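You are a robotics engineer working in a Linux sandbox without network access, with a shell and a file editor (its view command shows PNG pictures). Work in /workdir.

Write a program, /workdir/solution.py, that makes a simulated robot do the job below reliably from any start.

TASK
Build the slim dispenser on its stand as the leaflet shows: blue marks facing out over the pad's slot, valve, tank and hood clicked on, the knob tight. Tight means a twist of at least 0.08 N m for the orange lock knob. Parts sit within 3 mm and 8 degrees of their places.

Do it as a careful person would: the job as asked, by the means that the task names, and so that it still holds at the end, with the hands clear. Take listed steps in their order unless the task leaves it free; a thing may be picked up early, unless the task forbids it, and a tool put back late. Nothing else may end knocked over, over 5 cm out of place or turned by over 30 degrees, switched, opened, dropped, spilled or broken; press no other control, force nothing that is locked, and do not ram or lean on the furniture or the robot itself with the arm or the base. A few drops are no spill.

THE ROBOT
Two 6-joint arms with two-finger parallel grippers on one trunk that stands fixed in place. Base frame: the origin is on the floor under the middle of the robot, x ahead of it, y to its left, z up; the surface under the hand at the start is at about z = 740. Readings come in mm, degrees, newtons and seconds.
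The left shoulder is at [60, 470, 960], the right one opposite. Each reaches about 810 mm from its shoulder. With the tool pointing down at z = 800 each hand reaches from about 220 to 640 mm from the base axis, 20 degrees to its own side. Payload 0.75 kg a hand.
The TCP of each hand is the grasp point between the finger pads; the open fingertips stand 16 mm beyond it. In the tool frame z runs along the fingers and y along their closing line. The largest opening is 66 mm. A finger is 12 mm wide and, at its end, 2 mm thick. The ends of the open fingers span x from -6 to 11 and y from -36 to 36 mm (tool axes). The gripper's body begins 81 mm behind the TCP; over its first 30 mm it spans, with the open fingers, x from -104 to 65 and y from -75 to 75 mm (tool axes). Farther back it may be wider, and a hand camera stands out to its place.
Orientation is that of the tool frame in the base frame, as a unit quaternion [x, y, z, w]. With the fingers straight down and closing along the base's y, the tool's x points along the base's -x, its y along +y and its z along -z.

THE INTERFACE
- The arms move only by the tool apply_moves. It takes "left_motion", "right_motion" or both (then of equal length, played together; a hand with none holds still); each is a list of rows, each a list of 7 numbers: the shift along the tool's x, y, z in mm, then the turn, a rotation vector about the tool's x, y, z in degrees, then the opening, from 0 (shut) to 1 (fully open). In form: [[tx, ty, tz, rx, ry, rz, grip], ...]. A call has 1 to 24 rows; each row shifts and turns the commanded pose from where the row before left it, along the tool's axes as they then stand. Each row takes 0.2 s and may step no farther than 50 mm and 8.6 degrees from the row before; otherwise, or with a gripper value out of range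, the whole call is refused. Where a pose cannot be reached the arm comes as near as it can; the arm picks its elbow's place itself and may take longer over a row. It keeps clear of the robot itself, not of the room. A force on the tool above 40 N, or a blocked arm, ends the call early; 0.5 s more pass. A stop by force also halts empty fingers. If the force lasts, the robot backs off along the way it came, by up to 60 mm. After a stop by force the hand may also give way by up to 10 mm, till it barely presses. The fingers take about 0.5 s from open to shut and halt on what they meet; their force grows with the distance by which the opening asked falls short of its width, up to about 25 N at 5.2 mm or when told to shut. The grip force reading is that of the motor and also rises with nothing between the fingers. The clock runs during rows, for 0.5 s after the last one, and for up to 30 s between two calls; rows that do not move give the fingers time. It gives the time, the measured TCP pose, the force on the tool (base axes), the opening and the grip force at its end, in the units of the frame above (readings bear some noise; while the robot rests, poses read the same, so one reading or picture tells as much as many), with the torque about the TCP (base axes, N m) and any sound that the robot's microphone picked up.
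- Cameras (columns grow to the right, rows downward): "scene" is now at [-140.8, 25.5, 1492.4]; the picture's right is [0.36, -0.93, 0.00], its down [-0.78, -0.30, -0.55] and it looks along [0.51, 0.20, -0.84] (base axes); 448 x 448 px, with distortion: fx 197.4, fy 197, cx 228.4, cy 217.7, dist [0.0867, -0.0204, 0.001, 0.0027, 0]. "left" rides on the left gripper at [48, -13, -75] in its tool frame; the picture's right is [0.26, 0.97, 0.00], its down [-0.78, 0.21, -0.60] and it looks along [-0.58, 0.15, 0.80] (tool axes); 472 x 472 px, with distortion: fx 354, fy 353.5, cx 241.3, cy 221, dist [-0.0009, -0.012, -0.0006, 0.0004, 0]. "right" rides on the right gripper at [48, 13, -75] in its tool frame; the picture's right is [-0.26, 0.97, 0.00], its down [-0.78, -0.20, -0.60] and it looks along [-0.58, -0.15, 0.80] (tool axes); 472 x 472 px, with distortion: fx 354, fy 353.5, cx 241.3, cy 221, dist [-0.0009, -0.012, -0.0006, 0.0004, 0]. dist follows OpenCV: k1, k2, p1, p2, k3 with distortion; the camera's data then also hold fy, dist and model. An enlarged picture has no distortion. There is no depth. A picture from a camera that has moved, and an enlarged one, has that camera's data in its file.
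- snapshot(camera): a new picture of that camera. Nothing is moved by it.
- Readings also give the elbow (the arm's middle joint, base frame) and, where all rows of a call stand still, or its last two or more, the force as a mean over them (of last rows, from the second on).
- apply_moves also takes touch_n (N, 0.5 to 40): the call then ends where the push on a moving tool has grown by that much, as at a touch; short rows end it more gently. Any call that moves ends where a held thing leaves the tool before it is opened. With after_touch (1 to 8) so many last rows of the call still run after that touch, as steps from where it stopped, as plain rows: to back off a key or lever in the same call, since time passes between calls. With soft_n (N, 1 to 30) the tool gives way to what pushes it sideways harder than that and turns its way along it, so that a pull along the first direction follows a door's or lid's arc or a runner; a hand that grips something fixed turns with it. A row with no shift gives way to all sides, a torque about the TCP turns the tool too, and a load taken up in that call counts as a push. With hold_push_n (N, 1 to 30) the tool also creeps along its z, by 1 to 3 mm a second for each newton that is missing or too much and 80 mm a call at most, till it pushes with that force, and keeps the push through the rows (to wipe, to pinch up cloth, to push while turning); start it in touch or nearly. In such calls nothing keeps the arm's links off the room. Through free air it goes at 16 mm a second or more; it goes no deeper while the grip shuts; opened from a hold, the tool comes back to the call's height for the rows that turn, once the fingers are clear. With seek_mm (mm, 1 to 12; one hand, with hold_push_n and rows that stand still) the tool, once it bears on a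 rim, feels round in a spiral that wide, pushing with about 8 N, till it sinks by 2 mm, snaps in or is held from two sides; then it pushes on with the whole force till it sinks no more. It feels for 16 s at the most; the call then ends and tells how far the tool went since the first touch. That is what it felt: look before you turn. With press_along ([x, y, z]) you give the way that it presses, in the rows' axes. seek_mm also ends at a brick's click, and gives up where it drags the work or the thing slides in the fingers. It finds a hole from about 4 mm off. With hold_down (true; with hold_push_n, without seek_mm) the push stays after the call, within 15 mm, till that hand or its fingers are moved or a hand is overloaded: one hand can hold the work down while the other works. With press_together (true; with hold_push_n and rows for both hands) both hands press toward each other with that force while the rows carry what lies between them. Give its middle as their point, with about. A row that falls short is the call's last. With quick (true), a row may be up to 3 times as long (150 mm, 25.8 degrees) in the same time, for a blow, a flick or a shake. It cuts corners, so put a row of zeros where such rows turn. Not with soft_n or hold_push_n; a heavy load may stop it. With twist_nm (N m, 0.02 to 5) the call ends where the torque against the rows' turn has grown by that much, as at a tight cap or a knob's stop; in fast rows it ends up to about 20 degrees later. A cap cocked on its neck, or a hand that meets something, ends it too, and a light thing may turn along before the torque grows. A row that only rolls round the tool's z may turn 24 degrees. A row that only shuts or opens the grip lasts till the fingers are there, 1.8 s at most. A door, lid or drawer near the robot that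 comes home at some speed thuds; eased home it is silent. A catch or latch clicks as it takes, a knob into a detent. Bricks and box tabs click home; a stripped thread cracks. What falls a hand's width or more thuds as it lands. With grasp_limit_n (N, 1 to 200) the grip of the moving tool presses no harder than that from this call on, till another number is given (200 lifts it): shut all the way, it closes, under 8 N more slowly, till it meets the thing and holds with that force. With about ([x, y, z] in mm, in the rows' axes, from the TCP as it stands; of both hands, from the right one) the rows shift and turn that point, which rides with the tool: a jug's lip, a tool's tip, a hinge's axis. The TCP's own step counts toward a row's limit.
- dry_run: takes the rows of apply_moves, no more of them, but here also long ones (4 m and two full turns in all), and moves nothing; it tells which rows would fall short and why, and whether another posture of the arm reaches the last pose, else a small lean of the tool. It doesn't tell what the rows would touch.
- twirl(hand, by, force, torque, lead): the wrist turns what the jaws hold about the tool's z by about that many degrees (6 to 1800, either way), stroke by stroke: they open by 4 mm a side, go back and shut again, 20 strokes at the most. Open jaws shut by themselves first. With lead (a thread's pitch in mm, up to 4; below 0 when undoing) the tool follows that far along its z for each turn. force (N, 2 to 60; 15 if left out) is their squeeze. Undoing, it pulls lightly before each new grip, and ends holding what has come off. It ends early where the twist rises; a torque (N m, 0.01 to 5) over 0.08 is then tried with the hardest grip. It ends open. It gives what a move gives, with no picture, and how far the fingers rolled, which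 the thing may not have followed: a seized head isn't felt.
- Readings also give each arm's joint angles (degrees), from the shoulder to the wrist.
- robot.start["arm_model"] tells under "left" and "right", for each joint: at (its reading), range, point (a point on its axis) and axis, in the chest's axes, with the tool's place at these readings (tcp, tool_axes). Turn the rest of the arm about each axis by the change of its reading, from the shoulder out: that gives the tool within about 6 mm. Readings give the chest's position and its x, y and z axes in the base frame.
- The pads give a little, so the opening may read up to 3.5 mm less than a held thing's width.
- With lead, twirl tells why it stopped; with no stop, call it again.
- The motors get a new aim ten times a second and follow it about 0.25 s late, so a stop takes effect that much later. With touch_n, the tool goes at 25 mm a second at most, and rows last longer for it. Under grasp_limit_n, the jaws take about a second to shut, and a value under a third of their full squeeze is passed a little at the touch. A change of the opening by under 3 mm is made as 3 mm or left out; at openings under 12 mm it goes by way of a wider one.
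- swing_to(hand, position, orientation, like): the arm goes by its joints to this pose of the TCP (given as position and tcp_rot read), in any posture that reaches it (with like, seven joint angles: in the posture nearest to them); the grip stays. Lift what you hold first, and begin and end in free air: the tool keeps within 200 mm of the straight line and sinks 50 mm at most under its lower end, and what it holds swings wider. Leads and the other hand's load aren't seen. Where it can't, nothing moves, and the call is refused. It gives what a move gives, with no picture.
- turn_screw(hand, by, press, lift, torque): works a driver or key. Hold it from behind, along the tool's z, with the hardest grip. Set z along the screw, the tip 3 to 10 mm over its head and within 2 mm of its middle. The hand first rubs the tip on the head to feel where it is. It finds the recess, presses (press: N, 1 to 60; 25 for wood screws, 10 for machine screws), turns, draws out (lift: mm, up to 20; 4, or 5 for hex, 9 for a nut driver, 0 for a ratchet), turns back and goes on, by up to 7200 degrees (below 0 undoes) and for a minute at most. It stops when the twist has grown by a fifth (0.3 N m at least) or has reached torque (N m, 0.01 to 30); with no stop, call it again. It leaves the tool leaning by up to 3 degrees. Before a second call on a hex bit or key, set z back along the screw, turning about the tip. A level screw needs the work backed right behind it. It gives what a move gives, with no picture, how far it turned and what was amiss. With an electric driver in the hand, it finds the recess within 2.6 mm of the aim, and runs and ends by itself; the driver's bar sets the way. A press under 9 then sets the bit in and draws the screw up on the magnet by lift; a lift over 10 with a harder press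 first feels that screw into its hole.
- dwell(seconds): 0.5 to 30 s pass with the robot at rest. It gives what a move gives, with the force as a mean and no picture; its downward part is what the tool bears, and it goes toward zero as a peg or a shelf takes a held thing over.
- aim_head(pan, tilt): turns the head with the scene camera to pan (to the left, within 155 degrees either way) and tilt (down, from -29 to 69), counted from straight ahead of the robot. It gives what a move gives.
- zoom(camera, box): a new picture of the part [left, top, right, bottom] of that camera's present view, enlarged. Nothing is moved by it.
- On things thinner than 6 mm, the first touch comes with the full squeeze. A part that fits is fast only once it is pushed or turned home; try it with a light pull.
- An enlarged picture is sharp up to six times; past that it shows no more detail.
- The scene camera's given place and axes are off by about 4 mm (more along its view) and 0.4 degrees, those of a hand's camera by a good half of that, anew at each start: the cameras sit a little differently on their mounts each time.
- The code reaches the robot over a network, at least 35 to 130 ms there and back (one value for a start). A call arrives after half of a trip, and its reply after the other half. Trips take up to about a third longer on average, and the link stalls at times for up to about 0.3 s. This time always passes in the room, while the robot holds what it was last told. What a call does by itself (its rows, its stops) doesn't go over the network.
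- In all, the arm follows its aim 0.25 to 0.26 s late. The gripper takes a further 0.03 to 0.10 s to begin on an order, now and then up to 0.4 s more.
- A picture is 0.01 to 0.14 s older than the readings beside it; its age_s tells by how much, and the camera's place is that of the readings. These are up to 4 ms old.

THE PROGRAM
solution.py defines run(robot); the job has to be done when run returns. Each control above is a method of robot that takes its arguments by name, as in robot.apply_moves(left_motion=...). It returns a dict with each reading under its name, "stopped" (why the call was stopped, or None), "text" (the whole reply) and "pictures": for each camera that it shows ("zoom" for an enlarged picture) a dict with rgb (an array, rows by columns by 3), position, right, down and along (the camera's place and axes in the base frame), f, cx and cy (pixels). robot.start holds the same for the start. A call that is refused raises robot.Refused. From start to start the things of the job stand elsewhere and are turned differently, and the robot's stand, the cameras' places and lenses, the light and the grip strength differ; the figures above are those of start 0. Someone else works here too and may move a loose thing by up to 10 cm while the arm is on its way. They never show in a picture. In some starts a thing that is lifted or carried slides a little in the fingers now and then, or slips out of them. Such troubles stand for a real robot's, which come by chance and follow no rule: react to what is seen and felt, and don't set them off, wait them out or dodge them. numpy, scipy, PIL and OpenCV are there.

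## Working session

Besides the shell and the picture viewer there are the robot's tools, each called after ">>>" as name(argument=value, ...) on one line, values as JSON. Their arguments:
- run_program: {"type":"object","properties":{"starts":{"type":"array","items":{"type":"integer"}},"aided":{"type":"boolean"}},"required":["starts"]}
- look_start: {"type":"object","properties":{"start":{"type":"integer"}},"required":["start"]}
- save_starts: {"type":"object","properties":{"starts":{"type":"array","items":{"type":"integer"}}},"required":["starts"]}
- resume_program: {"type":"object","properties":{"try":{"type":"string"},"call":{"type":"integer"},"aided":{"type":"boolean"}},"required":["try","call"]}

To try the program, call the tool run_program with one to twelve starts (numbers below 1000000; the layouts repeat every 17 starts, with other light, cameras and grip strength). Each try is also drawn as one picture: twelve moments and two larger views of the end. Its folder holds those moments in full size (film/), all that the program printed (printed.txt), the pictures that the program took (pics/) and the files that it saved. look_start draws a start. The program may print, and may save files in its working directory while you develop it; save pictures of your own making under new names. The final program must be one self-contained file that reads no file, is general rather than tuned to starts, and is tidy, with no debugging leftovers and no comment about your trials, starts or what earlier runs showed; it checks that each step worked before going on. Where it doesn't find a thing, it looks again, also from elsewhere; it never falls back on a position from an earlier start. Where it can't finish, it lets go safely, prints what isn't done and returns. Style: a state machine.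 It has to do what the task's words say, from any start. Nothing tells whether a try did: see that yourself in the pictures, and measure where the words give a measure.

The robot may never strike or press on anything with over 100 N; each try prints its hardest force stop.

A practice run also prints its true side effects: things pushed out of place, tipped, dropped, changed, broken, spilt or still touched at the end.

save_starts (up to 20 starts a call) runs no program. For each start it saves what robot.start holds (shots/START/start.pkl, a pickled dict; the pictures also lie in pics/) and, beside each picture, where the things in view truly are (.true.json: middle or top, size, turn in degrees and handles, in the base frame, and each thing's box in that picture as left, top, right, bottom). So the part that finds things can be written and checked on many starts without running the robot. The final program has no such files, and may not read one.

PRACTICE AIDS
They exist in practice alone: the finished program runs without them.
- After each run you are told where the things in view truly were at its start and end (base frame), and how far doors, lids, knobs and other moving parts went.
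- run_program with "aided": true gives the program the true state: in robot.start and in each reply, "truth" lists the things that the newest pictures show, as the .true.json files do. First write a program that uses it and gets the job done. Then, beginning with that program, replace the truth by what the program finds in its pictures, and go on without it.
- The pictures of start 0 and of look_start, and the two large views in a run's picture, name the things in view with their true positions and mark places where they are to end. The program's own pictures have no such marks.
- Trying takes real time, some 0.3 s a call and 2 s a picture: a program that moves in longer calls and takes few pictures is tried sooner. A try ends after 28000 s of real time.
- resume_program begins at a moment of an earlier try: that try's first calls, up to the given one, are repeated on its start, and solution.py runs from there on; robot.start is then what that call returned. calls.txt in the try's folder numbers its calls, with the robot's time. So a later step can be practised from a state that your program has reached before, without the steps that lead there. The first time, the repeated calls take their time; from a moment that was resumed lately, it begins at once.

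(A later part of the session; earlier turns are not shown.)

```bash
cd /workdir && cat src/g_hand.py src/h_world.py
```

```text
# --------------------------------------------------------------------------- a hand with its camera

FLEX = spread(1.8, 0.6)                 # what the joints' offsets leave unexplained
BODY_SHAPE = Shape([moved(block(*solid.half[:2], -solid.half[2], solid.half[2], 'dark'), solid.placed) for solid in BODY])
LIMB_SHAPE = Shape([block(35, 35, -20, 325, 'dark')])


class Hand:
    """One arm in terms of where its tool truly is."""

    def __init__(self, link, belief, side):
        self.link, self.side, self.arm = link, side, Arm(link, side)
        self.chain = self.arm.chain
        self.joints = Joints(belief, self.arm)
        self.tool = Frame(belief, np.eye(4), self.joints, FLEX)
        picture = link.robot.start['pictures'][side]
        self.camera = Frame(belief, inv(self.arm.read) @ camera_of(picture), self.tool, spread(2.4, 0.25))
        self.lens = Lens(link, side, picture, self.camera)
        self.low, self.high = (self.chain.limits + (5, -5)).T
        self.low[[2, 4]] = 20, 14
        self.held, self.held_width, self.drifted_at = None, 0.0, self.arm.read
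        self.home = self.chain.solve(leaning(self.chain.shoulder + (230, 0, 75), 0, 0))

    @property
    def pose(self):
        return self.tool.pose

    @property
    def q(self):
        return self.arm.q + self.joints.offsets

    @property
    def width(self):
        return round(self.arm.width, 1)

    def posture(self, T):
        """True joint angles for a true pose, or None where the arm cannot take it."""
        q = self.chain.solve(T @ inv(self.tool.local))
        return q if self.allows(q) else None

    def allows(self, q):
        return ((self.low < q - self.joints.offsets) & (q - self.joints.offsets < self.high)).all(-1)

    def strain(self, T):
        """How awkward one pose or many are for the arm, from 0 to infinity."""
        q = self.chain.solve(T @ inv(self.tool.local))
        near = np.maximum(self.low + (10, 15, 50, 70, 25, 25) - q, q - self.high + (10, 10, 25, 70, 12, 25))
        return np.where(self.allows(q), (np.maximum(near / (10, 10, 20, 40, 15, 20), 0) ** 2).sum(-1), np.inf)

    def at(self, q):
        return self.chain.tool(q) @ self.tool.local

    def skeleton(self, q):
        """Shoulder, elbow and wrist."""
        moves = self.chain.links(q)
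        return np.array([apply(moves[i], self.chain.points[i]) for i in (1, 2, 4)])

    def spheres(self, q):
        """Centres and radii of balls that enclose the arm and its gripper."""
        shoulder, elbow, wrist = self.skeleton(q)
        gripper = apply(self.at(q), [(0, 40, -100), (0, -40, -100), (-65, 0, -120), (35, 0, -100), (0, 0, -45), (0, 0, -5)])
        centres = np.r_[np.linspace(shoulder, elbow, 6), np.linspace(elbow, wrist, 7)[1:], gripper]
        return centres, np.r_[np.full(12, 45.0), 52, 52, 58, 48, 55, 38]

    def blockers(self, own_view):
        fingers = [(finger_shape(self.width), self.pose)]
        if own_view:
            return fingers
        joints = self.skeleton(self.q)
        limbs = [(LIMB_SHAPE, pose(a, align(UP, b - a))) for a, b in zip(joints, joints[1:])]
        return fingers + [(BODY_SHAPE, self.pose)] + limbs

    def drift(self):
        """Lets go of what was known about the flex, by as much as the arm has moved."""
        mm, degrees = gap(self.drifted_at, self.arm.read)
        if mm + degrees > 0.3:
            kept = np.exp(-(mm / 200 + degrees / 40) ** 2 / 2 - 0.002 - mm / 3000)
            self.tool.fade(kept)
            self.tool.belief.cover[self.tool.slot, self.tool.slot] += (1 - kept ** 2) * FLEX
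            self.tool.local, self.drifted_at = blend(np.eye(4), self.tool.local, kept), self.arm.read

    def as_read(self, T):
        q = self.chain.solve(T @ inv(self.tool.local))
        if np.isnan(q).any():
            raise Setback('a pose lies out of reach')
        return q - self.joints.offsets

    def checked(self, trouble):
        if self.held and self.arm.width < self.held_width - 2.5:
            raise Setback('the %s slipped out' % self.held.name)
        if trouble:
            raise Setback('the %s arm was stopped: %s' % (self.side, trouble))

    def follow(self, poses):
        self.checked(self.arm.follow([self.as_read(T) for T in poses]))

    def glide(self, T, mm=12.0):
        """A straight move."""
        self.follow(line(self.pose, T, mm, mm / 3))

    def creep(self, T, point=TIP, mm=4.0):
        """A short move that brings a point of the tool to where the pose has it."""
        self.checked(self.arm.creep(point, -self.miss(T, point), mm))

    def steer(self, T, point=TIP):
        """Creeps to a pose, or glides where the tool also has to turn."""
        if gap(self.pose, T)[1] > 1.2:
            self.glide(T, 6)
        else:
            self.creep(T, point)

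    def descend(self, T, point, rim=0.0):
        """Lets a point of the tool down to where a pose has it, or till it gets no further. The steps are short round
        the height of the rim; below that the tool is guided, and only large errors to the side are steered against."""
        self.arm.touching, owed, step = True, 0.0, 0.0
        for _ in range(20 + int(self.miss(T, point)[2] / 5)):
            miss = self.miss(T, point)
            if miss[2] < -1.5 or owed > (2 if miss[2] < rim + 1 else step + 1):
                break
            step, aside = np.clip(abs(miss[2] - rim) - 1.5, 1.5, np.clip(miss[2] + 1, 1.5, 5)), miss * (1, 1, 0)
            if miss[2] < rim - 1:
                aside *= max(1 - 1.3 / max(np.linalg.norm(aside), 0.1), 0)
            self.creep(pose(-aside - UP * step) @ self.pose, point)
            owed = max(0.8 * owed + step - (miss[2] - self.miss(T, point)[2]) - 0.15 * step, 0)

    def bear(self, forces, enough=lambda: False):
        """Pushes down with one force after the other, as long as the tool stays on what it bears on."""
        start = self.pose
        for force in forces:
            self.checked(self.arm.push(-UP * force))
            if enough() or gap(start, self.pose)[0] > 9:
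                break

    def withdraw(self, rise=0.0):
        """Lifts the tool by so many mm and backs it off along its z, as far as the arm allows."""
        start = raised(self.pose, rise)
        ends = [backed(start, mm) for mm in (60, 45, 30, 15)]
        self.follow(line(self.pose, start, 5) + line(start, next((T for T in ends if self.posture(T) is not None), start), 12))
        self.arm.touching = False

    def miss(self, T, point=TIP):
        """From where a pose has a point of the tool to where it is."""
        return apply(self.pose, point) - apply(T, point)

    def twist_about(self, point):
        """The torque on the tool about the upright through a point, in N m."""
        return self.arm.reading('moment')[2] + np.cross(self.pose[:3, 3] - point, self.arm.force)[2] / 1000

    def swing(self, route):
        """A move through the postures of a route."""
        stops = [self.arm.q] + [q - self.joints.offsets for q in route]
        self.checked(self.arm.follow([q for a, b in zip(stops, stops[1:]) for q in self.arm.sweep(a, b, 22.0 if self.held else 35.0)]))


class Lens:
    """Takes enlarged pictures of given places."""

    def __init__(self, link, name, picture, frame):
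        self.link, self.name, self.frame = link, name, frame
        self.f, self.centre, self.size = picture['f'], np.array([picture['cx'], picture['cy']]), len(picture['rgb'])

    def pixels(self, points):
        local = apply(inv(self.frame.pose), points)
        return self.centre + self.f * local[..., :2] / np.maximum(local[..., 2:], 1.0)

    def covers(self, points):
        return (np.abs(self.pixels(points) - self.size / 2) < self.size / 2).all(-1).mean() > 0.2

    def view(self, points=None, margin=0.0):
        """A picture of the points with so many mm round them; of everything where none are given."""
        low, high = np.zeros(2), np.full(2, self.size)
        if points is not None:
            uv = self.pixels(points)
            extra = self.f * margin / np.linalg.norm(points - self.frame.pose[:3, 3], axis=1).min()
            low, high = np.clip(uv.min(0) - extra, 0, self.size), np.clip(uv.max(0) + extra, 0, self.size)
        half = max((high - low).max(), self.size / 6) / 2
        middle = np.clip((low + high) / 2, half, self.size - half)
        return View(self.link.zoom(self.name, [*(middle - half), *(middle + half)]), self.frame)


# --------------------------------------------------------------------------- the bench as the robot knows it

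SEEN = 0.45                             # a fit with this score confirms a thing where it was expected
FOUND = 0.55                            # and with this one a thing that was searched for, or one that is easily mistaken
MISTAKABLE = ('stand', 'pad')
SLIDING = np.diag([7, 1, 7, 2, 8, 2]) ** 2              # how a part may shift between the pads, in the tool's axes
TRUNK = Solid((200, 700), 0, 828, (-28, 0))


class World:
    def __init__(self, robot):
        self.link, self.belief = Link(robot), Belief()
        self.hands = [Hand(self.link, self.belief, side) for side in ('left', 'right')]
        kinds = dict(FIXTURES, **PARTS, neighbour=NEIGHBOUR)
        self.things = {name: Thing(self.belief, name, kind) for name, kind in kinds.items()}
        self.stand = self.things['stand']
        self.head = self.outline = None

    def other(self, hand):
        return self.hands[hand is self.hands[0]]

    def known(self, without=()):
        return [thing for thing in self.things.values() if thing.found and thing not in without]

    def blockers(self, lens_frame, without=()):
        return [(thing.shape, thing.pose) for thing in self.known(without)] + [
            blocker for hand in self.hands for blocker in hand.blockers(lens_frame is hand.camera)]

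    # ----------------------------------------------------------------------- looking

    def match(self, view, frame, shape, blockers, doubt, guesses=()):
        """The best fit of a shape near to where its frame is believed to be, or to other guesses. It counts in its
        favour that much of the shape shows, and against it that it lies far off."""
        T, middle = frame.pose, apply(frame.pose, shape.middle)
        cover = 2 * self.belief.between(frame, view.frame, middle)[1] + doubt
        reach = 3 * np.sqrt(np.linalg.eigvalsh(cover[:3, :3])[-1])
        fits = [Fit(view, shape, T, cover, T, blockers, (12, 8, 6, 4, 2, 2))]
        for guess in [T, *guesses]:
            sight = apply(guess, shape.middle) - view.eye
            for _, ray in slide(view, shape, guess, reach, blockers, 3 if guess is T else 1):
                aside = np.linalg.norm(np.cross(ray, unit(apply(fits[0].pose, shape.middle) - view.eye))) * view.f
                if aside > 3 or guess is not T:
                    start = pose(ray * np.linalg.norm(sight) - sight) @ guess
                    fits.append(Fit(view, shape, start, cover, T, blockers, (9, 6, 4, 3, 2, 2)))

        def evidence(fit):
            step = change(shape, T, fit.pose)
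            return (fit.likeness - 0.3) * np.sqrt(fit.share_seen + 0.01) - 0.004 * step @ np.linalg.solve(cover, step)

        return max(fits, key=evidence)

    def rematch(self, view, part, blockers, fit):
        """A better fit of a held part, if there is one that has it slid or tipped between the pads."""
        tool, ray = part.parent.pose, unit(part.middle - view.eye)
        ways = lever(part.middle - apply(tool, TIP)) @ np.kron(np.eye(2), tool[:3, :3])
        guesses = [changed(part.shape, part.pose, np.r_[ray * mm, 0, 0, 0] + ways[:, 4] * degrees)
                   for mm in (-6, 0, 6, 12, 18) for degrees in (-8, 0, 8)]
        slid = self.match(view, part, part.shape, blockers, ways @ SLIDING @ ways.T, guesses)
        if slid.likeness < max(fit.likeness + 0.08, FOUND) or slid.share_seen < 0.6 * fit.share_seen:
            return fit
        part.loosen(ways @ SLIDING @ ways.T, part.middle)
        return slid

    def observe(self, view, thing):
        """Measures a thing in a view. True where it shows, False where it is missing, None where one can't tell."""
        blockers = self.blockers(view.frame, [thing])
        trace = Trace(view, thing.shape, thing.pose, blockers)
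        if trace.share_seen < 0.15 or len(trace.points) < 15:
            return None
        fit = self.match(view, thing, thing.shape, blockers, spread(0.5, 0.5))
        if any(hand.held is thing for hand in self.hands) and fit.likeness < max(FOUND, thing.scores.get(view.frame, 0) - 0.1):
            fit = self.rematch(view, thing, blockers, fit)
        if fit.likeness < (FOUND if thing.name in MISTAKABLE else SEEN) or fit.share_seen < 0.12:
            thing.misses += trace.share_seen > 0.5
            return False if trace.share_seen > 0.5 else None
        thing.misses, thing.scores[view.frame] = 0, fit.likeness
        self.belief.absorb(thing, view, thing.shape, fit)
        self.check_mark(view, thing, blockers)
        return True

    def check_mark(self, view, thing, blockers):
        """Turns the idea of a thing round where its blue mark proves to be on the other side. Glare can hide a mark,
        so one that has been seen is not doubted again."""
        if thing.name not in MARKS or thing.marked:
            return
        blue, squarely = [], unit(thing.middle - view.eye) @ thing.pose[:3, 0] > 0.3
        for T in (thing.pose, thing.pose @ spin(z=180)):
            points = apply(T, MARKS[thing.name])
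            uv = view.project(points)[0]
            seen = view.within(uv) & ~blocked(view.eye, points, blockers) & (unit(points[0] - view.eye) @ T[:3, 0] > 0.12)
            blue.append(agreement(view.colours(uv[seen]), 'blue', 1.0).mean() if seen.sum() > 4 else np.nan)
        thing.marked = blue[0] > 0.6 or blue[1] > 0.6
        if (blue[0] < 0.1 and squarely) or blue[1] > 0.6:
            thing.put(thing.pose @ spin(z=180), spread(2.0, 2.0), thing.parent)

    def look(self, lens, things, focus=None):
        """Takes a picture of the things, or of the points in focus, and measures them in it, the best seen first."""
        for hand in self.hands:
            hand.drift()
        doubt = max(np.linalg.eigvalsh(self.belief.between(t, lens.frame, t.middle)[1][:3, :3])[-1] for t in things)
        view = lens.view(np.concatenate([t.corners for t in things]) if focus is None else focus, 4 + 2.5 * np.sqrt(doubt))
        shown = {t: len(Trace(view, t.shape, t.pose, self.blockers(view.frame, [t]), 8.0).points) for t in things}
        seen = {thing: self.observe(view, thing) for thing in sorted(things, key=shown.get, reverse=True)}
        return seen[things[0]]

    def gauge(self, hand):
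        """Finds how the hand's camera sits, from where the fingers show in it."""
        for width in (24, 60):
            hand.arm.set_opening(width)
            shape = finger_shape(hand.width)
            view = hand.lens.view(apply(hand.pose, shape.points[shape.points[:, 2] > -22]), 8)
            fit = self.match(view, hand.tool, shape, (), spread(0.5, 0.5))
            if fit.likeness > SEEN:
                self.belief.absorb(hand.tool, view, shape, fit)

    # ----------------------------------------------------------------------- finding things

    def panorama(self, pan=6):
        """A sharp picture of the whole bench from the head."""
        if self.head is None:
            self.link.call('aim_head', pan=pan, tilt=48)
            picture = self.link.snapshot('scene')
            frame = Frame(self.belief, camera_of(picture), None, np.diag([3, 3, 6, 0.35, 0.35, 0.35]) ** 2)
            self.head = Lens(self.link, 'scene', picture, frame)
        side = self.head.size // 5 + 1
        corners = [np.array([u, v]) * side + self.head.size // 2 for v in (-1, 0) for u in (-1.5, -0.5, 0.5)]
        return View(joined([self.link.zoom('scene', [*c, *(c + side)]) for c in corners]), self.head.frame)

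    def inset(self, places):
        """How far places lie inside this work place's part of the bench."""
        along = np.roll(self.outline, -1, axis=0) - self.outline
        inward = along[:, ::-1] * (-1, 1) / np.linalg.norm(along, axis=1)[:, None]
        inward *= np.sign(np.einsum('ij,ij->i', self.outline.mean(0) - self.outline, inward))[:, None]
        inside = (places[..., :2] @ inward.T - np.einsum('ij,ij->i', self.outline, inward)).min(-1)
        if not self.stand.found:
            return np.minimum(inside, 900 - np.hypot(places[..., 0], places[..., 1]))
        return np.minimum(inside, ((330, 440) - apply(inv(self.stand.pose), places)[..., :2]).min(-1))

    def adopt(self, view, thing, fit, shape=None):
        """Starts a thing anew from a fit that a search gave."""
        if fit is None or merit(fit) < FOUND:
            return False
        thing.put(fit.pose, lying_cover(20.0, 15.0))
        thing.marked = False
        self.belief.absorb(thing, view, shape or thing.shape, fit)
        self.check_mark(view, thing, self.blockers(view.frame, [thing]))
        return True

    def seek(self, view, thing, kind=None):
        """Searches a view for a thing on the free parts of the table that it sees steeply enough, in its usual rest first."""
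        def vacant(places):
            steep = view.eye[2] - places[..., 2] > 0.45 * np.linalg.norm(places - view.eye, axis=-1)
            return steep & (np.minimum(self.inset(places), self.spare(places)) > 0)

        kind, blockers = kind or thing.kind, self.blockers(view.frame, [thing])
        fits = hunt(view, kind, kind.rests[:kind.usual], vacant, blockers)[:1]
        if not fits or merit(fits[0]) < 0.7:
            fits += hunt(view, kind, kind.rests[kind.usual:], vacant, blockers)[:1]
        best = max(fits, key=merit, default=None)
        if self.adopt(view, thing, best, kind.shape) or best is None or merit(best) < 0.25:
            return thing.found
        if self.adopt(view, thing, propped(view, kind.shape, best.pose, blockers), kind.shape):
            thing.loosen(spread(2.0, 2.0), thing.middle)
        return thing.found

    def seek_fixtures(self, view):
        if self.outline is None:
            self.outline = table_outline(view)
        if not self.stand.found:
            if not self.seek(view, self.stand):
                return
            self.things['neighbour'].put(self.stand.pose, spread(0, 0), self.stand)
        leaflet = self.things['leaflet']
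        if not leaflet.found:
            starts = [self.stand.pose @ shift(200) @ spin(z=yaw) for yaw in range(-15, 16, 5)]
            fit = best_placed(view, leaflet.shape, starts, 130, self.blockers(view.frame), (20, 12, 7, 4, 2))
            if fit and fit.score > 0.3:
                leaflet.put(fit.pose, spread(0, 0), self.stand)
        for name, stored in STORED.items():
            fixture = self.things[name]
            if not fixture.found and self.seek(view, fixture, loaded(name)):
                for part, T in stored.items():
                    self.things[part].put(fixture.pose @ T, spread(0.5, 1.0), fixture)

    def seek_on_seat(self, view, part):
        part.put(self.stand.pose @ part.kind.seat, spread(2.5, 2.0), self.stand)
        fit = self.match(view, part, part.shape, self.blockers(view.frame, [part]), spread(0.5, 0.5))
        part.found = merit(fit) > FOUND
        if part.found:
            self.belief.absorb(part, view, part.shape, fit)
        return part.found

    def credible(self, lens, part):
        """Whether a find also shows clearly in a closer look, and lies where there is room for it."""
        if not self.look(lens, [part]) or part.scores[lens.frame] < FOUND:
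            return False
        points = apply(part.pose, part.kind.surface)
        return part.parent is self.stand or min(self.spare(points, [part]).min(), self.inset(points).min()) > -4

    def search(self, view, names, due=None):
        """Checks these parts in a view and searches it for those that are not where they were. The one that is due
        may also be on its seat."""
        self.seek_fixtures(view)
        parts = sorted((self.things[name] for name in names), key=lambda part: -part.shape.radius)
        for part in parts:
            part.found = part.found and self.observe(view, part) is not False
        for part in parts:
            if self.stand.found and not part.found and not (part is due and self.seek_on_seat(view, part)):
                self.seek(view, part)

    # ----------------------------------------------------------------------- keeping clear

    def spare(self, points, without=(), needs=0.0):
        """The room that each point has to spare from the things on the bench, counted up to 50 mm."""
        flat = points.reshape(-1, 3)
        least = np.full(len(flat), 50.0) + needs
        for thing in self.known(without):
            near = np.nonzero(np.linalg.norm(flat - thing.middle, axis=1) < thing.shape.radius + least + 5)[0]
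            for solid in thing.kind.solids if len(near) else ():
                least[near] = np.minimum(least[near], solid.distance(thing.pose, flat[near]))
        return (least - needs).reshape(points.shape[:-1])

    def clearance(self, hand, q, width, without=(), load=None, other_at=None):
        """Room to spare round an arm in a posture, with a load given as its kind and its pose in the tool's frame."""
        T = hand.at(q)
        points, needs = gripper_points(width)
        centres, radii = hand.spheres(q)
        points, needs = np.r_[apply(T, points), centres[5:12]], np.r_[needs, radii[5:12]]
        if load:
            points, needs = np.r_[points, apply(T @ load[1], load[0].surface)], np.r_[needs, np.zeros(len(load[0].surface))]
        spare = min(self.spare(points, without, needs).min(), (points[:, 2] - needs).min() - TABLE)
        other = self.other(hand)
        far_centres, far_radii = other.spheres(other.q if other_at is None else other_at)
        apart = (np.linalg.norm(centres[:, None] - far_centres, axis=2) - radii[:, None] - far_radii).min() - 15
        base = apply(T, gripper_points(width)[0]) - hand.chain.shoulder
        own = np.hypot(np.hypot(base[:, 0], base[:, 1]), np.maximum(base[:, 2], 0)).min() - 125
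        return min(spare, apart, own, (TRUNK.distance(np.eye(4), points) - needs).min())

    def route(self, hand, goal):
        """Postures that lead to the goal, by the shortest of the ways with ample room, or else with less."""
        start, held = hand.q, hand.held
        without, load = [held], held and (held.kind, held.local)
        ends = [(hand.at(q)[:3, 3], self.clearance(hand, q, hand.width, without, load)) for q in (start, goal)]

        def passable(a, b, room, leeway):
            shares = np.linspace(0, 1, 2 * len(hand.arm.sweep(a, b, 50.0)) + 1)[1:]
            for share in sorted(shares, key=lambda s: s * 7 % 1):
                q = a + share * (b - a)
                wanted = min([room] + [spare - leeway + 0.15 * np.linalg.norm(hand.at(q)[:3, 3] - at) for at, spare in ends])
                if self.clearance(hand, q, hand.width, without, load) < wanted:
                    return False
            return True

        def over(q):
            T = hand.at(q)
            inward = unit((hand.chain.shoulder - T[:3, 3]) * (1, 1, 0))
            lifted = [hand.posture(pose(inward * back + UP * up) @ T) for up in (40, 90, 150, 230, 300) for back in (0, 0.4 * up, up)]
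            return [q] + [p for p in lifted + [hand.posture(backed(T, 60))] if p is not None]

        def length(postures):
            return sum(np.abs((b - a) * (1, 1.5, 1, 0.2, 0.3, 0.1)).sum() for a, b in zip(postures, postures[1:]))

        ways = sorted(([start, a, *via, b, goal] for a in over(start) for b in over(goal) for via in ([], [hand.home])), key=length)
        for room, leeway in ((18, 1.5), (10, 3), (4, 6)):
            legs = {}
            for way in ways:
                pairs = [(a, b) for a, b in zip(way, way[1:]) if a is not b]
                for a, b in sorted(pairs, key=lambda pair: (legs.get((id(pair[0]), id(pair[1])), True), length(pair))):
                    if (id(a), id(b)) not in legs:
                        legs[id(a), id(b)] = passable(a, b, room, leeway)
                    if not legs[id(a), id(b)]:
                        break
                else:
                    return [b for _, b in pairs]
        raise Setback('no clear way for the %s arm' % hand.side)

    def travel(self, hand, T):
        goal = hand.posture(T)
        if goal is None:
            raise Setback('a pose lies out of reach')
        hand.swing(self.route(hand, goal))

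    def park(self, hand):
        if np.abs(hand.q - hand.home).max() > 8:
            hand.swing(self.route(hand, hand.home))
```

```bash
cd /workdir && cat src/i_plan.py
```

```text
# --------------------------------------------------------------------------- choosing hands, grips and places

STANDOFF = 80.0                         # how far back from a grip the hand takes its first look
LIFT = 35.0
REGRIP = 4.0                            # the price of putting a part down and taking it anew
HOLDS = dict(                           # the width between the fingers, and from where to where along the part's z
    nozzle=(24, 29, 40), pump=(28, 13, 36), valve=(22, 8, 19), tank=(56, 112, 142), pad=(46, 38, 61),
    strainer=(40.6, 26, 37), hood=(56, 4, 24), knob=(26.6, 0.5, 14))
PASSING = dict(                         # how far above its seat a part clears all that it goes into or over
    nozzle=29, pump=8, valve=8, tank=66, pad=16, strainer=26, hood=20, knob=9)


class Grip:
    """The tool's pose in a part's frame."""

    def __init__(self, T, width, cost=0.0):
        self.pose, self.width, self.cost, self.opening = T, width, cost, min(width + 18, WIDEST)


@lru_cache
def grips(name):
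    """The grips on a part, leaving out those that its symmetry repeats. The tank is as broad as the jaws open, so
    lying flat it is taken by the step under its neck or by the wall at its open end. Where the hood's sides are out
    of reach, its stud will do."""
    kind, (width, low, high) = PARTS[name], HOLDS[name]
    found = []
    for lean in np.outer((0, 15, 25, 35, 45, 55, 70, 90, 110, 125, 135, 145, 155, 180), (1, -1)).flat[1:-1]:
        sine, cosine = np.sin(np.radians(lean)), np.cos(np.radians(lean))
        z = (low + high) / 2 - max((high - low) / 2 - 1.3 - 5 * abs(sine), 0) * np.clip(2 * cosine, -1, 1)
        found.append(Grip(leaning((2 * sine, 0, z), 0, lean), width))
        if kind is TANK and abs(lean) <= 70:
            found.append(Grip(leaning((0, -8 * sine, 143 + 5 * abs(sine)), 90, lean), 59, 1.0))
        if kind is TANK and abs(lean) >= 125:
            found += [Grip(leaning((x, 16 * sine, 14 * cosine ** 2 + 2), 90, lean), 3, 1.0) for x in (-31.5, 31.5)]
        if kind is HOOD and 25 <= lean <= 55:
            found += [Grip(spin(z=a) @ leaning((4 * sine, 0, 25.3 + 5 * sine), 0, lean), 6, 5.0) for a in range(0, 180, 20)]
    if kind is TANK:
        found += [Grip(leaning((0, -15 * np.sign(lean), 143 + 5 * np.sin(np.radians(abs(lean)))), 90, lean), 59, 2.0)
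                  for lean in np.outer((45, 55, 70, 79), (1, -1)).flat]
    if kind.turns == (0,):
        found += [Grip(spin(z=180) @ grip.pose, grip.width, grip.cost) for grip in found]
    return [grip for grip in found if min(
        solid.distance(np.eye(4), apply(grip.pose, gripper_points(grip.opening)[0])).min() for solid in kind.solids) > 0.3]


def alike(kind, T):
    """The poses that look the same as T, as far as they can be gripped."""
    turns = kind.turns or heading(-T[2]) + np.arange(0, 360, 15 if abs(T[2, 2]) > 0.95 else 180)
    return np.array([T @ spin(z=a) for a in turns])


def rise(world, part):
    """How far a part is lifted before it may go sideways."""
    off_seat = part.middle - apply(world.stand.pose @ part.kind.seat, part.shape.middle)
    return max(LIFT, PASSING[part.name] + 20 - off_seat[2]) if np.hypot(off_seat[0], off_seat[1]) < 20 else LIFT


class Move:
    """A hand takes a part with a grip and brings it to a goal, which is its seat or a place on the table; or it
    shoves the part with its fingers shut, along a path that is given in the part's frame."""

    def __init__(self, cost, part, hand, grip, goal=None, seats=False, path=()):
        self.cost, self.part, self.hand, self.grip, self.goal, self.seats = cost, part, hand, grip, goal, seats
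        self.start, self.path = part.pose, path


class Planner:
    """Finds the cheapest chain of moves that brings a part to its seat, by way of the table where need be.

    Place 0 is where the part is, place 1 its seat and the others lie on the table. Each place has a row for each of
    the poses that look alike there, and `prices` holds what it costs a hand to be at a row with a grip. The prices
    are varied after setbacks, so that another way gets its turn. With `shun`, the first move has to end on the table
    and well away from that point. With `starts`, the part is taken to be at whichever of those poses suits best."""

    def __init__(self, world, part, setbacks=0, without=(), shun=None, starts=()):
        self.world, self.part, self.without, self.shun = world, part, [part, *without], shun
        self.ample = 20 if starts else 8
        holder = next((hand for hand in world.hands if hand.held is part), None)
        self.grips = grips(part.name) + ([Grip(inv(part.local), holder.held_width + 1.5)] if holder else [])
        self.whims = np.random.default_rng(setbacks).random((2, 1, len(self.grips))) * min(0.7 * max(setbacks - 1, 0), 3)
        self.rows, self.places = np.zeros((0, 4, 4)), np.zeros(0, int)
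        self.prices, self.checked = np.zeros((2, 0, len(self.grips))), set()
        here = [part.pose[None]] if holder else [alike(part.kind, T) for T in starts or [part.pose]]
        self.add(np.concatenate(here)[None], rise(world, part))
        self.add(alike(part.kind, world.stand.pose @ part.kind.seat)[None], PASSING[part.name] + 20)
        if holder:
            self.prices[:, 0] = np.inf
            self.prices[world.hands.index(holder), 0, -1] = 0
            self.checked.add((world.hands.index(holder), 0, len(self.grips) - 1))

    def add(self, poses, lift, crowding=0.0):
        """Adds places, each given as its rows."""
        rows = poses.reshape(-1, 4, 4)
        tools = rows[:, None] @ np.array([grip.pose for grip in self.grips])
        lean = np.degrees(np.arccos(np.clip(-tools[..., 2, 2], -1, 1))) * np.where(tools[..., 2, 0] < 0.01, 1, -1)
        base = (np.minimum(abs(lean - 25), abs(lean + 25) + 20) / 40) ** 2 + [grip.cost for grip in self.grips]
        base += np.repeat(np.ones(len(poses)) * crowding, poses.shape[1])[:, None]
        usable = (abs(lean) < 75) & (abs(tools[..., 2, 1]) < 0.45)
        usable &= (tools[..., 2, :3] @ BODY_SHAPE.points.T).min(-1) + tools[..., 2, 3] > TABLE + 8
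        prices, T = np.full((2, *base.shape), np.inf), tools[usable]
        for i, hand in enumerate(self.world.hands):
            prices[i][usable] = base[usable] + hand.strain(T) + hand.strain(backed(T, STANDOFF)) / 2 + hand.strain(raised(T, lift)) / 2
        first = self.places[-1] + 1 if len(self.places) else 0
        self.places = np.r_[self.places, first + np.repeat(np.arange(len(poses)), poses.shape[1])]
        self.rows, self.prices = np.r_[self.rows, rows], np.concatenate([self.prices, prices + self.whims], 1)

    def add_table(self):
        world, kind = self.world, self.part.kind
        spots = apply(world.stand.pose, list(product(range(-200, 161, 30), range(-300, 401, 35), [2])))
        spots = spots[np.minimum(world.inset(spots), world.spare(spots, self.without)) > 25]
        box = np.array(list(product(*np.linspace(kind.shape.low, kind.shape.high, 3).T)))
        for rest in kind.steady:
            upright = abs(rest[2, 2]) > 0.99
            span = 360 if not upright else 360 // len(kind.turns) if kind.turns else 1
            turned = np.array([alike(kind, spin(z=yaw) @ rest) for yaw in range(0, span, 15)])
            outline = spots[:, None, None] + np.array([apply(T, box) * (1, 1, 0) for T in turned[:, 0]])
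            room = np.minimum(world.inset(outline) + 10, world.spare(outline, self.without)).min(-1)
            poses = np.array([shift(x, y, TABLE) for x, y, _ in spots])[:, None, None] @ turned
            self.add(poses[room > 14], LIFT, (np.maximum(50 - room[room > 14], 0) / 25) ** 2)

    def tightness(self, i, row, k):
        """The price of the room that a hand has at a row, coming and going with its fingers open."""
        hand, grip = self.world.hands[i], self.grips[k]
        T, spares = self.rows[row] @ grip.pose, []
        opening = min(grip.width + 12, WIDEST) if self.places[row] else grip.opening
        for P in [backed(T, back) for back in (0, 10, 30, 55, STANDOFF)] + [raised(T, LIFT)]:
            q = hand.posture(P)
            spares.append(-1 if q is None else self.world.clearance(hand, q, opening, self.without, None, self.world.other(hand).home))
            if spares[-1] < 0:
                return np.inf
        return 2 * (max(self.ample - min(spares[1:]), 0) / 8) ** 2

    def chain(self):
        """The cheapest chain at present prices: its cost, and the hand, row and grip at which each move starts and ends."""
        starts = np.searchsorted(self.places, np.arange(self.places[-1] + 1))
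        value = np.full(len(starts), np.inf)
        for _ in range(4):
            value[:2] = np.inf, 0
            arriving = self.prices + value[self.places, None]
            leaving = self.prices + arriving.min(1, keepdims=True)
            value = REGRIP + np.minimum.reduceat(leaving.min((0, 2)), starts)
        steps, place, cost = [], 0, None
        while place != 1 and len(steps) < 8:
            ends = arriving
            if place == 0 and self.shun is not None:
                near = (self.places == 1) | (np.linalg.norm(self.rows[:, :2, 3] - self.shun[:2], axis=1) < 140)
                ends = np.where(near[:, None], np.inf, arriving)
            rows = np.nonzero(self.places == place)[0]
            total = self.prices[:, rows] + ends.min(1, keepdims=True)
            i, row, k = np.unravel_index(total.argmin(), total.shape)
            cost = total.min() if cost is None else cost
            if cost == np.inf:
                break
            steps += [(i, rows[row], k), (i, ends[i, :, k].argmin(), k)]
            place = self.places[steps[-1][1]]
        return cost, steps

    def solved(self):
        """The cheapest chain whose every step has had its room checked."""
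        for _ in range(400):
            cost, steps = self.chain()
            unchecked = set(steps) - self.checked
            if not unchecked:
                return cost, steps
            for step in unchecked:
                self.prices[step] += self.tightness(*step)
            self.checked |= unchecked
        return np.inf, []

    def best(self):
        cost, steps = self.solved()
        if cost <= REGRIP + 2:
            return cost, steps
        self.add_table()
        return self.solved()

    def first_move(self):
        cost, steps = self.best()
        if not steps:
            return None
        (i, start, k), (_, end, _) = steps[:2]
        grip = self.grips[k]
        turned = inv(self.part.pose) @ self.rows[start]
        return Move(cost, self.part, self.world.hands[i], Grip(turned @ grip.pose, grip.width),
                    inv(self.world.stand.pose) @ self.rows[end] @ inv(turned), self.places[end] == 1)


def shoves(world, part):
    """The ways in which shut fingers can slide or swing a part over the table, each as the hand, the tool's poses
    and the part's likely pose at the end. Pushed off its middle, it turns about a point on the other side of that."""
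    half, level = (part.shape.high - part.shape.low) / 2, np.argsort(abs(part.pose[2, :3]))[:2]

    def free(swing):
        points = apply(swing @ part.pose, part.kind.surface)
        return world.spare(points, [part]).min() > -8 and world.inset(points).min() > -0.3 * part.shape.radius

    for (i, j), side, share in product((level, level[::-1]), (1, -1), (-0.7, 0.001, 0.7)):
        way, off = side * unit(part.pose[:3, i] * (1, 1, 0)), share * half[j] * unit(part.pose[:3, j] * (1, 1, 0))
        pivot = part.middle - off * np.mean(half[level] ** 2) / (off @ off)
        tip = part.middle + off - way * (half[i] + 7)
        rate = np.degrees(1 / np.cross(tip - pivot, way)[2])
        swings = list(takewhile(free, (turned_about(np.eye(4), pivot, turn(UP * rate * mm)) for mm in range(0, 130, 10))))
        for hand, lean in product(world.hands, (0, 20)):
            def roomy(T, without=(part,)):
                return hand.strain(T) < 3 and world.clearance(hand, hand.posture(T), 0, without, None, world.other(hand).home) > 1

            ahead = heading(tip - hand.chain.shoulder)
            start = leaning(tip - 18 * way, ahead, lean)
            if roomy(start, ()) and roomy(backed(start, STANDOFF), ()):
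                path = list(takewhile(roomy, (leaning(apply(M, tip), ahead, lean) for M in swings)))
                yield from ((hand, [start] + path[:n + 1], swings[n] @ part.pose) for n in range(3, len(path)))


def best_shove(world, part, setbacks):
    """The shove after which a part is easiest to bring to its seat."""
    options = list(shoves(world, part))
    planner = Planner(world, part, setbacks, starts=[end for _, _, end in options])
    cost, steps = planner.best()
    if not options or not steps:
        return None
    hand, path, _ = options[steps[0][1] * len(options) // np.sum(planner.places == 0)]
    return Move(cost, part, hand, Grip(inv(part.pose) @ path[0], 30), path=inv(part.pose) @ path)


def cheapest(options, surcharge):
    """The best of the pairs of price and option, once a costly surcharge is added to those that could still win."""
    best = np.inf, None
    for cost, option in sorted(options, key=lambda pair: pair[0]):
        if cost >= best[0] - 0.1:
            break
        best = min(best, (cost + surcharge(option), option), key=lambda pair: pair[0])
    return best


def vantage(world, hand, points, across=np.zeros(3), without=(), leans=(30, 45, 58), distances=(170, 230, 300, 380)):
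    """A pose from which the hand's camera sees the points, as far as can be at right angles to `across`."""
    centre, mount = points.mean(0), hand.camera.local
    sight = unit(mount[:3, 2] - 0.33 * mount[:3, 1])
    blockers = [(thing.shape, thing.pose) for thing in world.known(without)] + world.other(hand).blockers(False)
    options = []
    for azimuth in heading(centre - hand.chain.shoulder) + np.arange(-90, 91, 15):
        for lean in leans:
            for distance in distances:
                T = leaning((0, 0, 0), azimuth, lean)
                way = T[:3, :3] @ sight
                T[:3, 3] = centre - way * distance - T[:3, :3] @ mount[:3, 3]
                options.append((hand.strain(T) + distance / 200 + 2 * (way @ across) ** 2 + way[2] ** 2, T))

    def surcharge(T):
        if world.clearance(hand, hand.posture(T), WIDEST) < 20:
            return np.inf
        return 8 * blocked(apply(T, mount[:3, 3]), points, blockers).mean()

    return cheapest(options, surcharge)[1]


def widest_arc(world, part, point, opening):
    """The hand that can circle farthest round an upright with its fingertips at a point on it, and its poses on the
    way, clockwise and relative to that point. The less the tool leans, the truer it runs."""
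    options = []
    for hand, lean in product(world.hands, (0, 15, 25, 35, 45)):
        def easy(T):
            T = pose(point) @ T
            return (hand.strain(T) < 2.5 and hand.posture(backed(T, 45)) is not None
                    and world.clearance(hand, hand.posture(raised(T, 10)), opening, [part], None, world.other(hand).home) > 2)

        ahead = heading(point - hand.chain.shoulder)
        left, right = (list(takewhile(easy, (leaning((0, 0, 0), ahead + side * a, lean) for a in range(0, 91, 5)))) for side in (1, -1))
        if left:
            options.append((5 * len(left + right) - 1.5 * lean, hand, left[:0:-1] + right))
    if not options:
        raise Setback('no hand can get at the top of the %s' % part.name)
    return max(options, key=lambda option: option[0])[1:]
```

```bash
cd /workdir && sed -n 1,260p src/k_build.py
```

```text
# --------------------------------------------------------------------------- the job

SUPPORT = dict(nozzle='stand', pump='nozzle', valve='pump', tank='stand', pad='stand', strainer='tank', hood='tank', knob='hood')
RIM = dict(PASSING, tank=9, hood=6)     # how far above its seat a part meets the rim that it goes into or over
INSIDE = dict(                          # and from where on it is caught there, so that pulling it back could undo the stack
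    nozzle=15, pump=4.5, valve=4.5, tank=4.5, pad=8, strainer=20, hood=3.3, knob=8)
PROUD = dict(valve=1.5, tank=1.5, hood=1.5, knob=6.2)   # and how far it rests till it is clicked or screwed on
SETTLING = dict(strainer=0, knob=1)     # N; these go down by themselves, and a push would only rock the stack
CLICKS = ('valve', 'tank', 'hood')
TOPS = dict(                            # the opening and the height at which the fingertips press on a part
    nozzle=(17, 40), pump=(19, 36), valve=(0, 19), tank=(36, 152), pad=(0, 63), strainer=(31, 37), hood=(40, 24))
BASE = np.array(list(product((-48, 33), (-28, 28), (29, 52))))          # the regions that are watched while a part goes on
TOP = np.array(list(product((-33, 33), (-28, 28), (160, 187))))
TWIST = 0.14                            # N m; what the knob needs, with a margin for the reading
PATIENCE = 10                           # setbacks with one part before giving up


class Builder:
    """The state machine. Each state is a method that returns the next one."""

    def __init__(self, robot):
        self.world, self.refusal = World(robot), robot.Refused
        self.link, self.todo = self.world.link, list(PARTS)
        self.move = self.hand = self.part = self.shun = self.arc = self.trouble = None
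        self.setbacks = self.pecks = self.presses = self.unheard = self.unseen = 0
        self.heights, self.twists, self.drag = [], [], None

    def run(self):
        state = self.wake
        while state:
            try:
                state = state()
            except (Setback, self.refusal) as trouble:
                self.setbacks, self.trouble = self.setbacks + 1, trouble
                state = self.recover if self.setbacks < PATIENCE + 4 else self.let_go if state != self.let_go else None
        print('Not fitted: %s; %s.' % (', '.join(self.todo), self.trouble) if self.todo else 'The dispenser is built.')

    # ----------------------------------------------------------------------- finding and choosing

    def wake(self):
        for hand in self.world.hands:
            self.world.gauge(hand)
        return self.survey

    def survey(self):
        world = self.world
        for hand in world.hands:
            world.park(hand)
        if not self.todo or self.setbacks >= PATIENCE:
            return None
        view = world.panorama()
        if self.setbacks and self.part and (self.unsupported(0) or not self.part.found):
            self.take_stock(view)
        world.search(view, self.todo, self.part if self.part and self.part.name == self.todo[0] else None)
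        return self.plan if world.things[self.todo[0]].found else self.scout

    def take_stock(self, view):
        """Puts the parts that are no longer on their seats back on the list."""
        things = self.world.things
        for name in reversed(PARTS):
            if name not in self.todo:
                things[name].found = self.world.observe(view, things[name]) is not False
        self.todo = [name for name in PARTS if name in self.todo or not things[name].found]

    def scout(self):
        """Looks for the next part with the hands' cameras, on its seat and from over several places of the bench."""
        world = self.world
        due = world.things[self.todo[0]]
        places = [(x, y, TABLE) for x, y in ((380, -170), (350, 60), (380, 300), (620, 320), (560, 110), (590, -150))]
        for place in [apply(world.stand.pose @ due.kind.seat, due.shape.middle)] * world.stand.found + places:
            hand = world.hands[int(place[1] < 0)]
            T = vantage(world, hand, np.array([place]), leans=(0, 12), distances=(330, 400))
            if T is not None:
                hand.arm.set_opening(WIDEST)
                world.travel(hand, T)
                if world.stand.found and hand.lens.covers(world.stand.corners):
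                    world.look(hand.lens, [world.stand])
                hand.drift()
                world.search(hand.lens.view(), [due.name], due)
                due.found = due.found and world.credible(hand.lens, due)
                world.park(hand)
            if due.found:
                return self.plan
        raise Setback('the %s is nowhere to be seen' % due.name)

    def plan(self):
        """Chooses the next move: of the next part, or else of a later one that is in its way."""
        world = self.world
        part = self.part = world.things[self.todo[0]]
        if self.mounted() and (self.presses < 4 or part.kind in (HOOD, KNOB)):      # pulling these would undo the stack
            return self.wind if part.kind is KNOB and not self.tight() else self.press
        self.shun, self.pecks, self.presses, self.heights, self.twists = None, 0, 0, [], []
        self.move = Planner(world, part, self.setbacks).first_move()
        for other in sorted(self.near(part, 120), key=lambda thing: np.linalg.norm(thing.middle - part.middle)):
            if self.move is None and other.name in self.todo and Planner(world, part, without=[other]).first_move():
                self.shun = part.middle
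                self.move = Planner(world, other, self.setbacks, shun=self.shun).first_move()
        self.move = self.move or best_shove(world, part, self.setbacks)
        if self.move is None:
            part.found = False
            raise Setback('no hand can take the %s' % part.name)
        self.hand, self.part = self.move.hand, self.move.part
        return self.approach

    def near(self, part, reach):
        return [thing for thing in self.world.known([part]) if thing.name not in ('leaflet', 'neighbour')
                and np.linalg.norm(thing.middle - part.middle) < reach + thing.shape.radius]

    # ----------------------------------------------------------------------- picking up

    def gripping(self):
        """The tool's pose for the planned grip, as the part lies now."""
        return self.part.pose @ self.move.grip.pose

    def confirm(self, others=()):
        """Measures the part with the hand that is about to take it."""
        part = self.part
        part.found = bool(self.world.look(self.hand.lens, [part, *others], part.corners))
        if not part.found or max(gap(part.pose, self.move.start)) > 30:
            raise Setback('the %s is not where it was' % part.name)

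    def approach(self):
        self.hand.arm.set_opening(self.move.grip.opening)
        self.world.travel(self.hand, backed(self.gripping(), STANDOFF))
        self.part.loosen(lying_cover(2.0, 2.0), self.part.middle)
        self.confirm(self.near(self.part, 50))
        return self.shove if len(self.move.path) else self.grasp

    def shove(self):
        """Pushes a part that no hand can take to where one can."""
        hand, part = self.hand, self.part
        hand.arm.set_opening(0)
        hand.glide(backed(self.gripping(), 40))
        if self.world.look(hand.lens, [part]) is False:
            raise Setback('the %s is not where it was' % part.name)
        hand.glide(self.gripping(), 8)
        hand.arm.touching, path = True, part.pose @ self.move.path
        part.found, self.setbacks = False, self.setbacks + 1
        hand.follow([T for a, b in zip(path, path[1:]) for T in line(a, b, 6)] + [path[-2]])
        hand.withdraw()
        return self.survey

    def grasp(self):
        hand, part = self.hand, self.part
        hand.glide(backed(self.gripping(), 35))
        for back in (14, 3):
            self.confirm()
            hand.steer(backed(self.gripping(), back))
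        self.confirm()
        for _ in range(3):
            hand.creep(self.gripping())
            if np.linalg.norm(hand.miss(self.gripping())) < 1.2:
                break
        hand.arm.touching = True
        hand.arm.set_opening(0, grasp_limit_n=200)
        if abs(hand.width - self.move.grip.width + 1.3) > 3:
            raise Setback('the fingers missed the %s' % part.name)
        hand.drift()
        hand.held, hand.held_width, self.unseen = part, hand.width, 0
        part.hang_on(hand.tool)
        self.inspect()
        return self.lift

    def inspect(self):
        """Measures how the part sits in the fingers."""
        hand, part = self.hand, self.part
        for mm, degrees in ((1.0, 2.0), (4.0, 8.0)):
            part.loosen(spread(mm, degrees), apply(hand.pose, TIP))
            if self.world.look(hand.lens, [part]) is not False:
                self.unseen = 0
                return
        self.unseen += 1
        raise Setback('the %s does not show in the fingers' % part.name)

    def lift(self):
        self.hand.glide(raised(self.hand.pose, rise(self.world, self.part)), 7)
        self.hand.arm.touching = False
        self.inspect()
        return self.carry

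    # ----------------------------------------------------------------------- putting in place

    def support(self):
        return self.world.things[SUPPORT[self.part.name]]

    def unsupported(self, misses=2):
        """Whether the top of the stack has been missed in more views than that."""
        return self.support().kind in (TANK, HOOD) and self.support().name not in self.todo and self.support().misses > misses

    def seat(self):
        """Where the part belongs, going by the thing that it goes on."""
        return self.support().pose @ inv(self.support().kind.seat) @ self.part.kind.seat

    def offset(self):
        """How far the part is to the side of its seat and above it, in mm, and how far it is turned from it."""
        error, turns = inv(self.seat()) @ self.part.pose, self.part.kind.turns
        turned = min(gap(error, spin(z=a))[1] for a in turns) if turns else angle(error[:3, 2], UP)
        return np.hypot(error[0, 3], error[1, 3]), error[2, 3], turned

    def mounted(self):
        aside, height, turned = self.offset()
        return aside < 3.5 and turned < 9 and -4 < height < INSIDE[self.part.name] + 0.7

    def placing(self, height=0.0):
        """The tool's pose that holds the part so high over its goal. After misses, the aim circles round the seat."""
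        under = self.support() if self.move.seats else self.world.stand
        dither = turn(UP * 137 * self.pecks)[0] * np.clip(0.25 * (self.pecks - 2), 0, 0.9)
        return pose(dither + UP * height) @ under.pose @ inv(under.kind.seat) @ self.move.goal @ inv(self.part.local)

    def foot(self):
        return self.part.local[:3, 3]

    def miss(self, height=0.0):
        """From so high over its goal to where the foot of the part is."""
        return self.hand.miss(self.placing(height), self.foot())

    def carry(self):
        """Brings the part over its goal. One that has slid out of measure is put down, to be taken anew."""
        world, hand, part = self.world, self.hand, self.part
        askew = self.unseen > 1
        aside = askew or self.setbacks >= PATIENCE or self.unsupported()
        move = Planner(world, part, shun=world.stand.middle if aside else self.shun).first_move()
        if move is None:
            raise Setback('there is no place for the %s' % part.name)
        self.move = move
        world.travel(hand, self.placing(PASSING[part.name] + 30 if move.seats else LIFT + 30 * askew))
        if askew:
            return self.set_down
        self.inspect()
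        if not move.seats:
            hand.glide(self.placing(12), 6)
            return self.set_down
        joint = apply(self.seat(), part.shape.points[::3] * (1, 1, 0) + UP * (RIM[part.name] + 2))
        self.watch()
        T = vantage(world, world.other(hand), joint, unit(joint.mean(0) - hand.camera.pose[:3, 3]), [part])
        if T is not None:
            world.travel(world.other(hand), T)
        return self.align

    def watch(self):
        """Measures the part against what it goes on, with each camera that has them in sight, and gives what each one
        tells. Where a camera misses it, the part or the arm is not where it seems, and it looks again with more doubt."""
        world, part = self.world, self.part
        site = np.r_[part.corners, apply(world.stand.pose, BASE if part.kind.seat[2, 3] < 100 else TOP)]
        things = list(dict.fromkeys([part, self.support(), world.stand] + [world.things['tank']] * (part.kind is PAD)))
        before, seen = part.pose, []
        if part.name in MARKS and not part.marked:
            world.look(world.head, [part])
        for hand in world.hands:
            if hand.lens.covers(part.corners) and gap(hand.camera.pose, part.pose)[0] < 450:
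                seen.append(world.look(hand.lens, things, site))
                if seen[-1] is False:
                    frame, doubt = (self.hand.tool, spread(5.0, 1.0)) if self.hand.held else (part, spread(3.0, 4.0))
                    frame.loosen(doubt, part.middle)
                    seen[-1] = world.look(hand.lens, things, site)
        if gap(before, part.pose)[1] > 90:
            raise Setback('the %s faces the wrong way' % part.name)
        return seen
```

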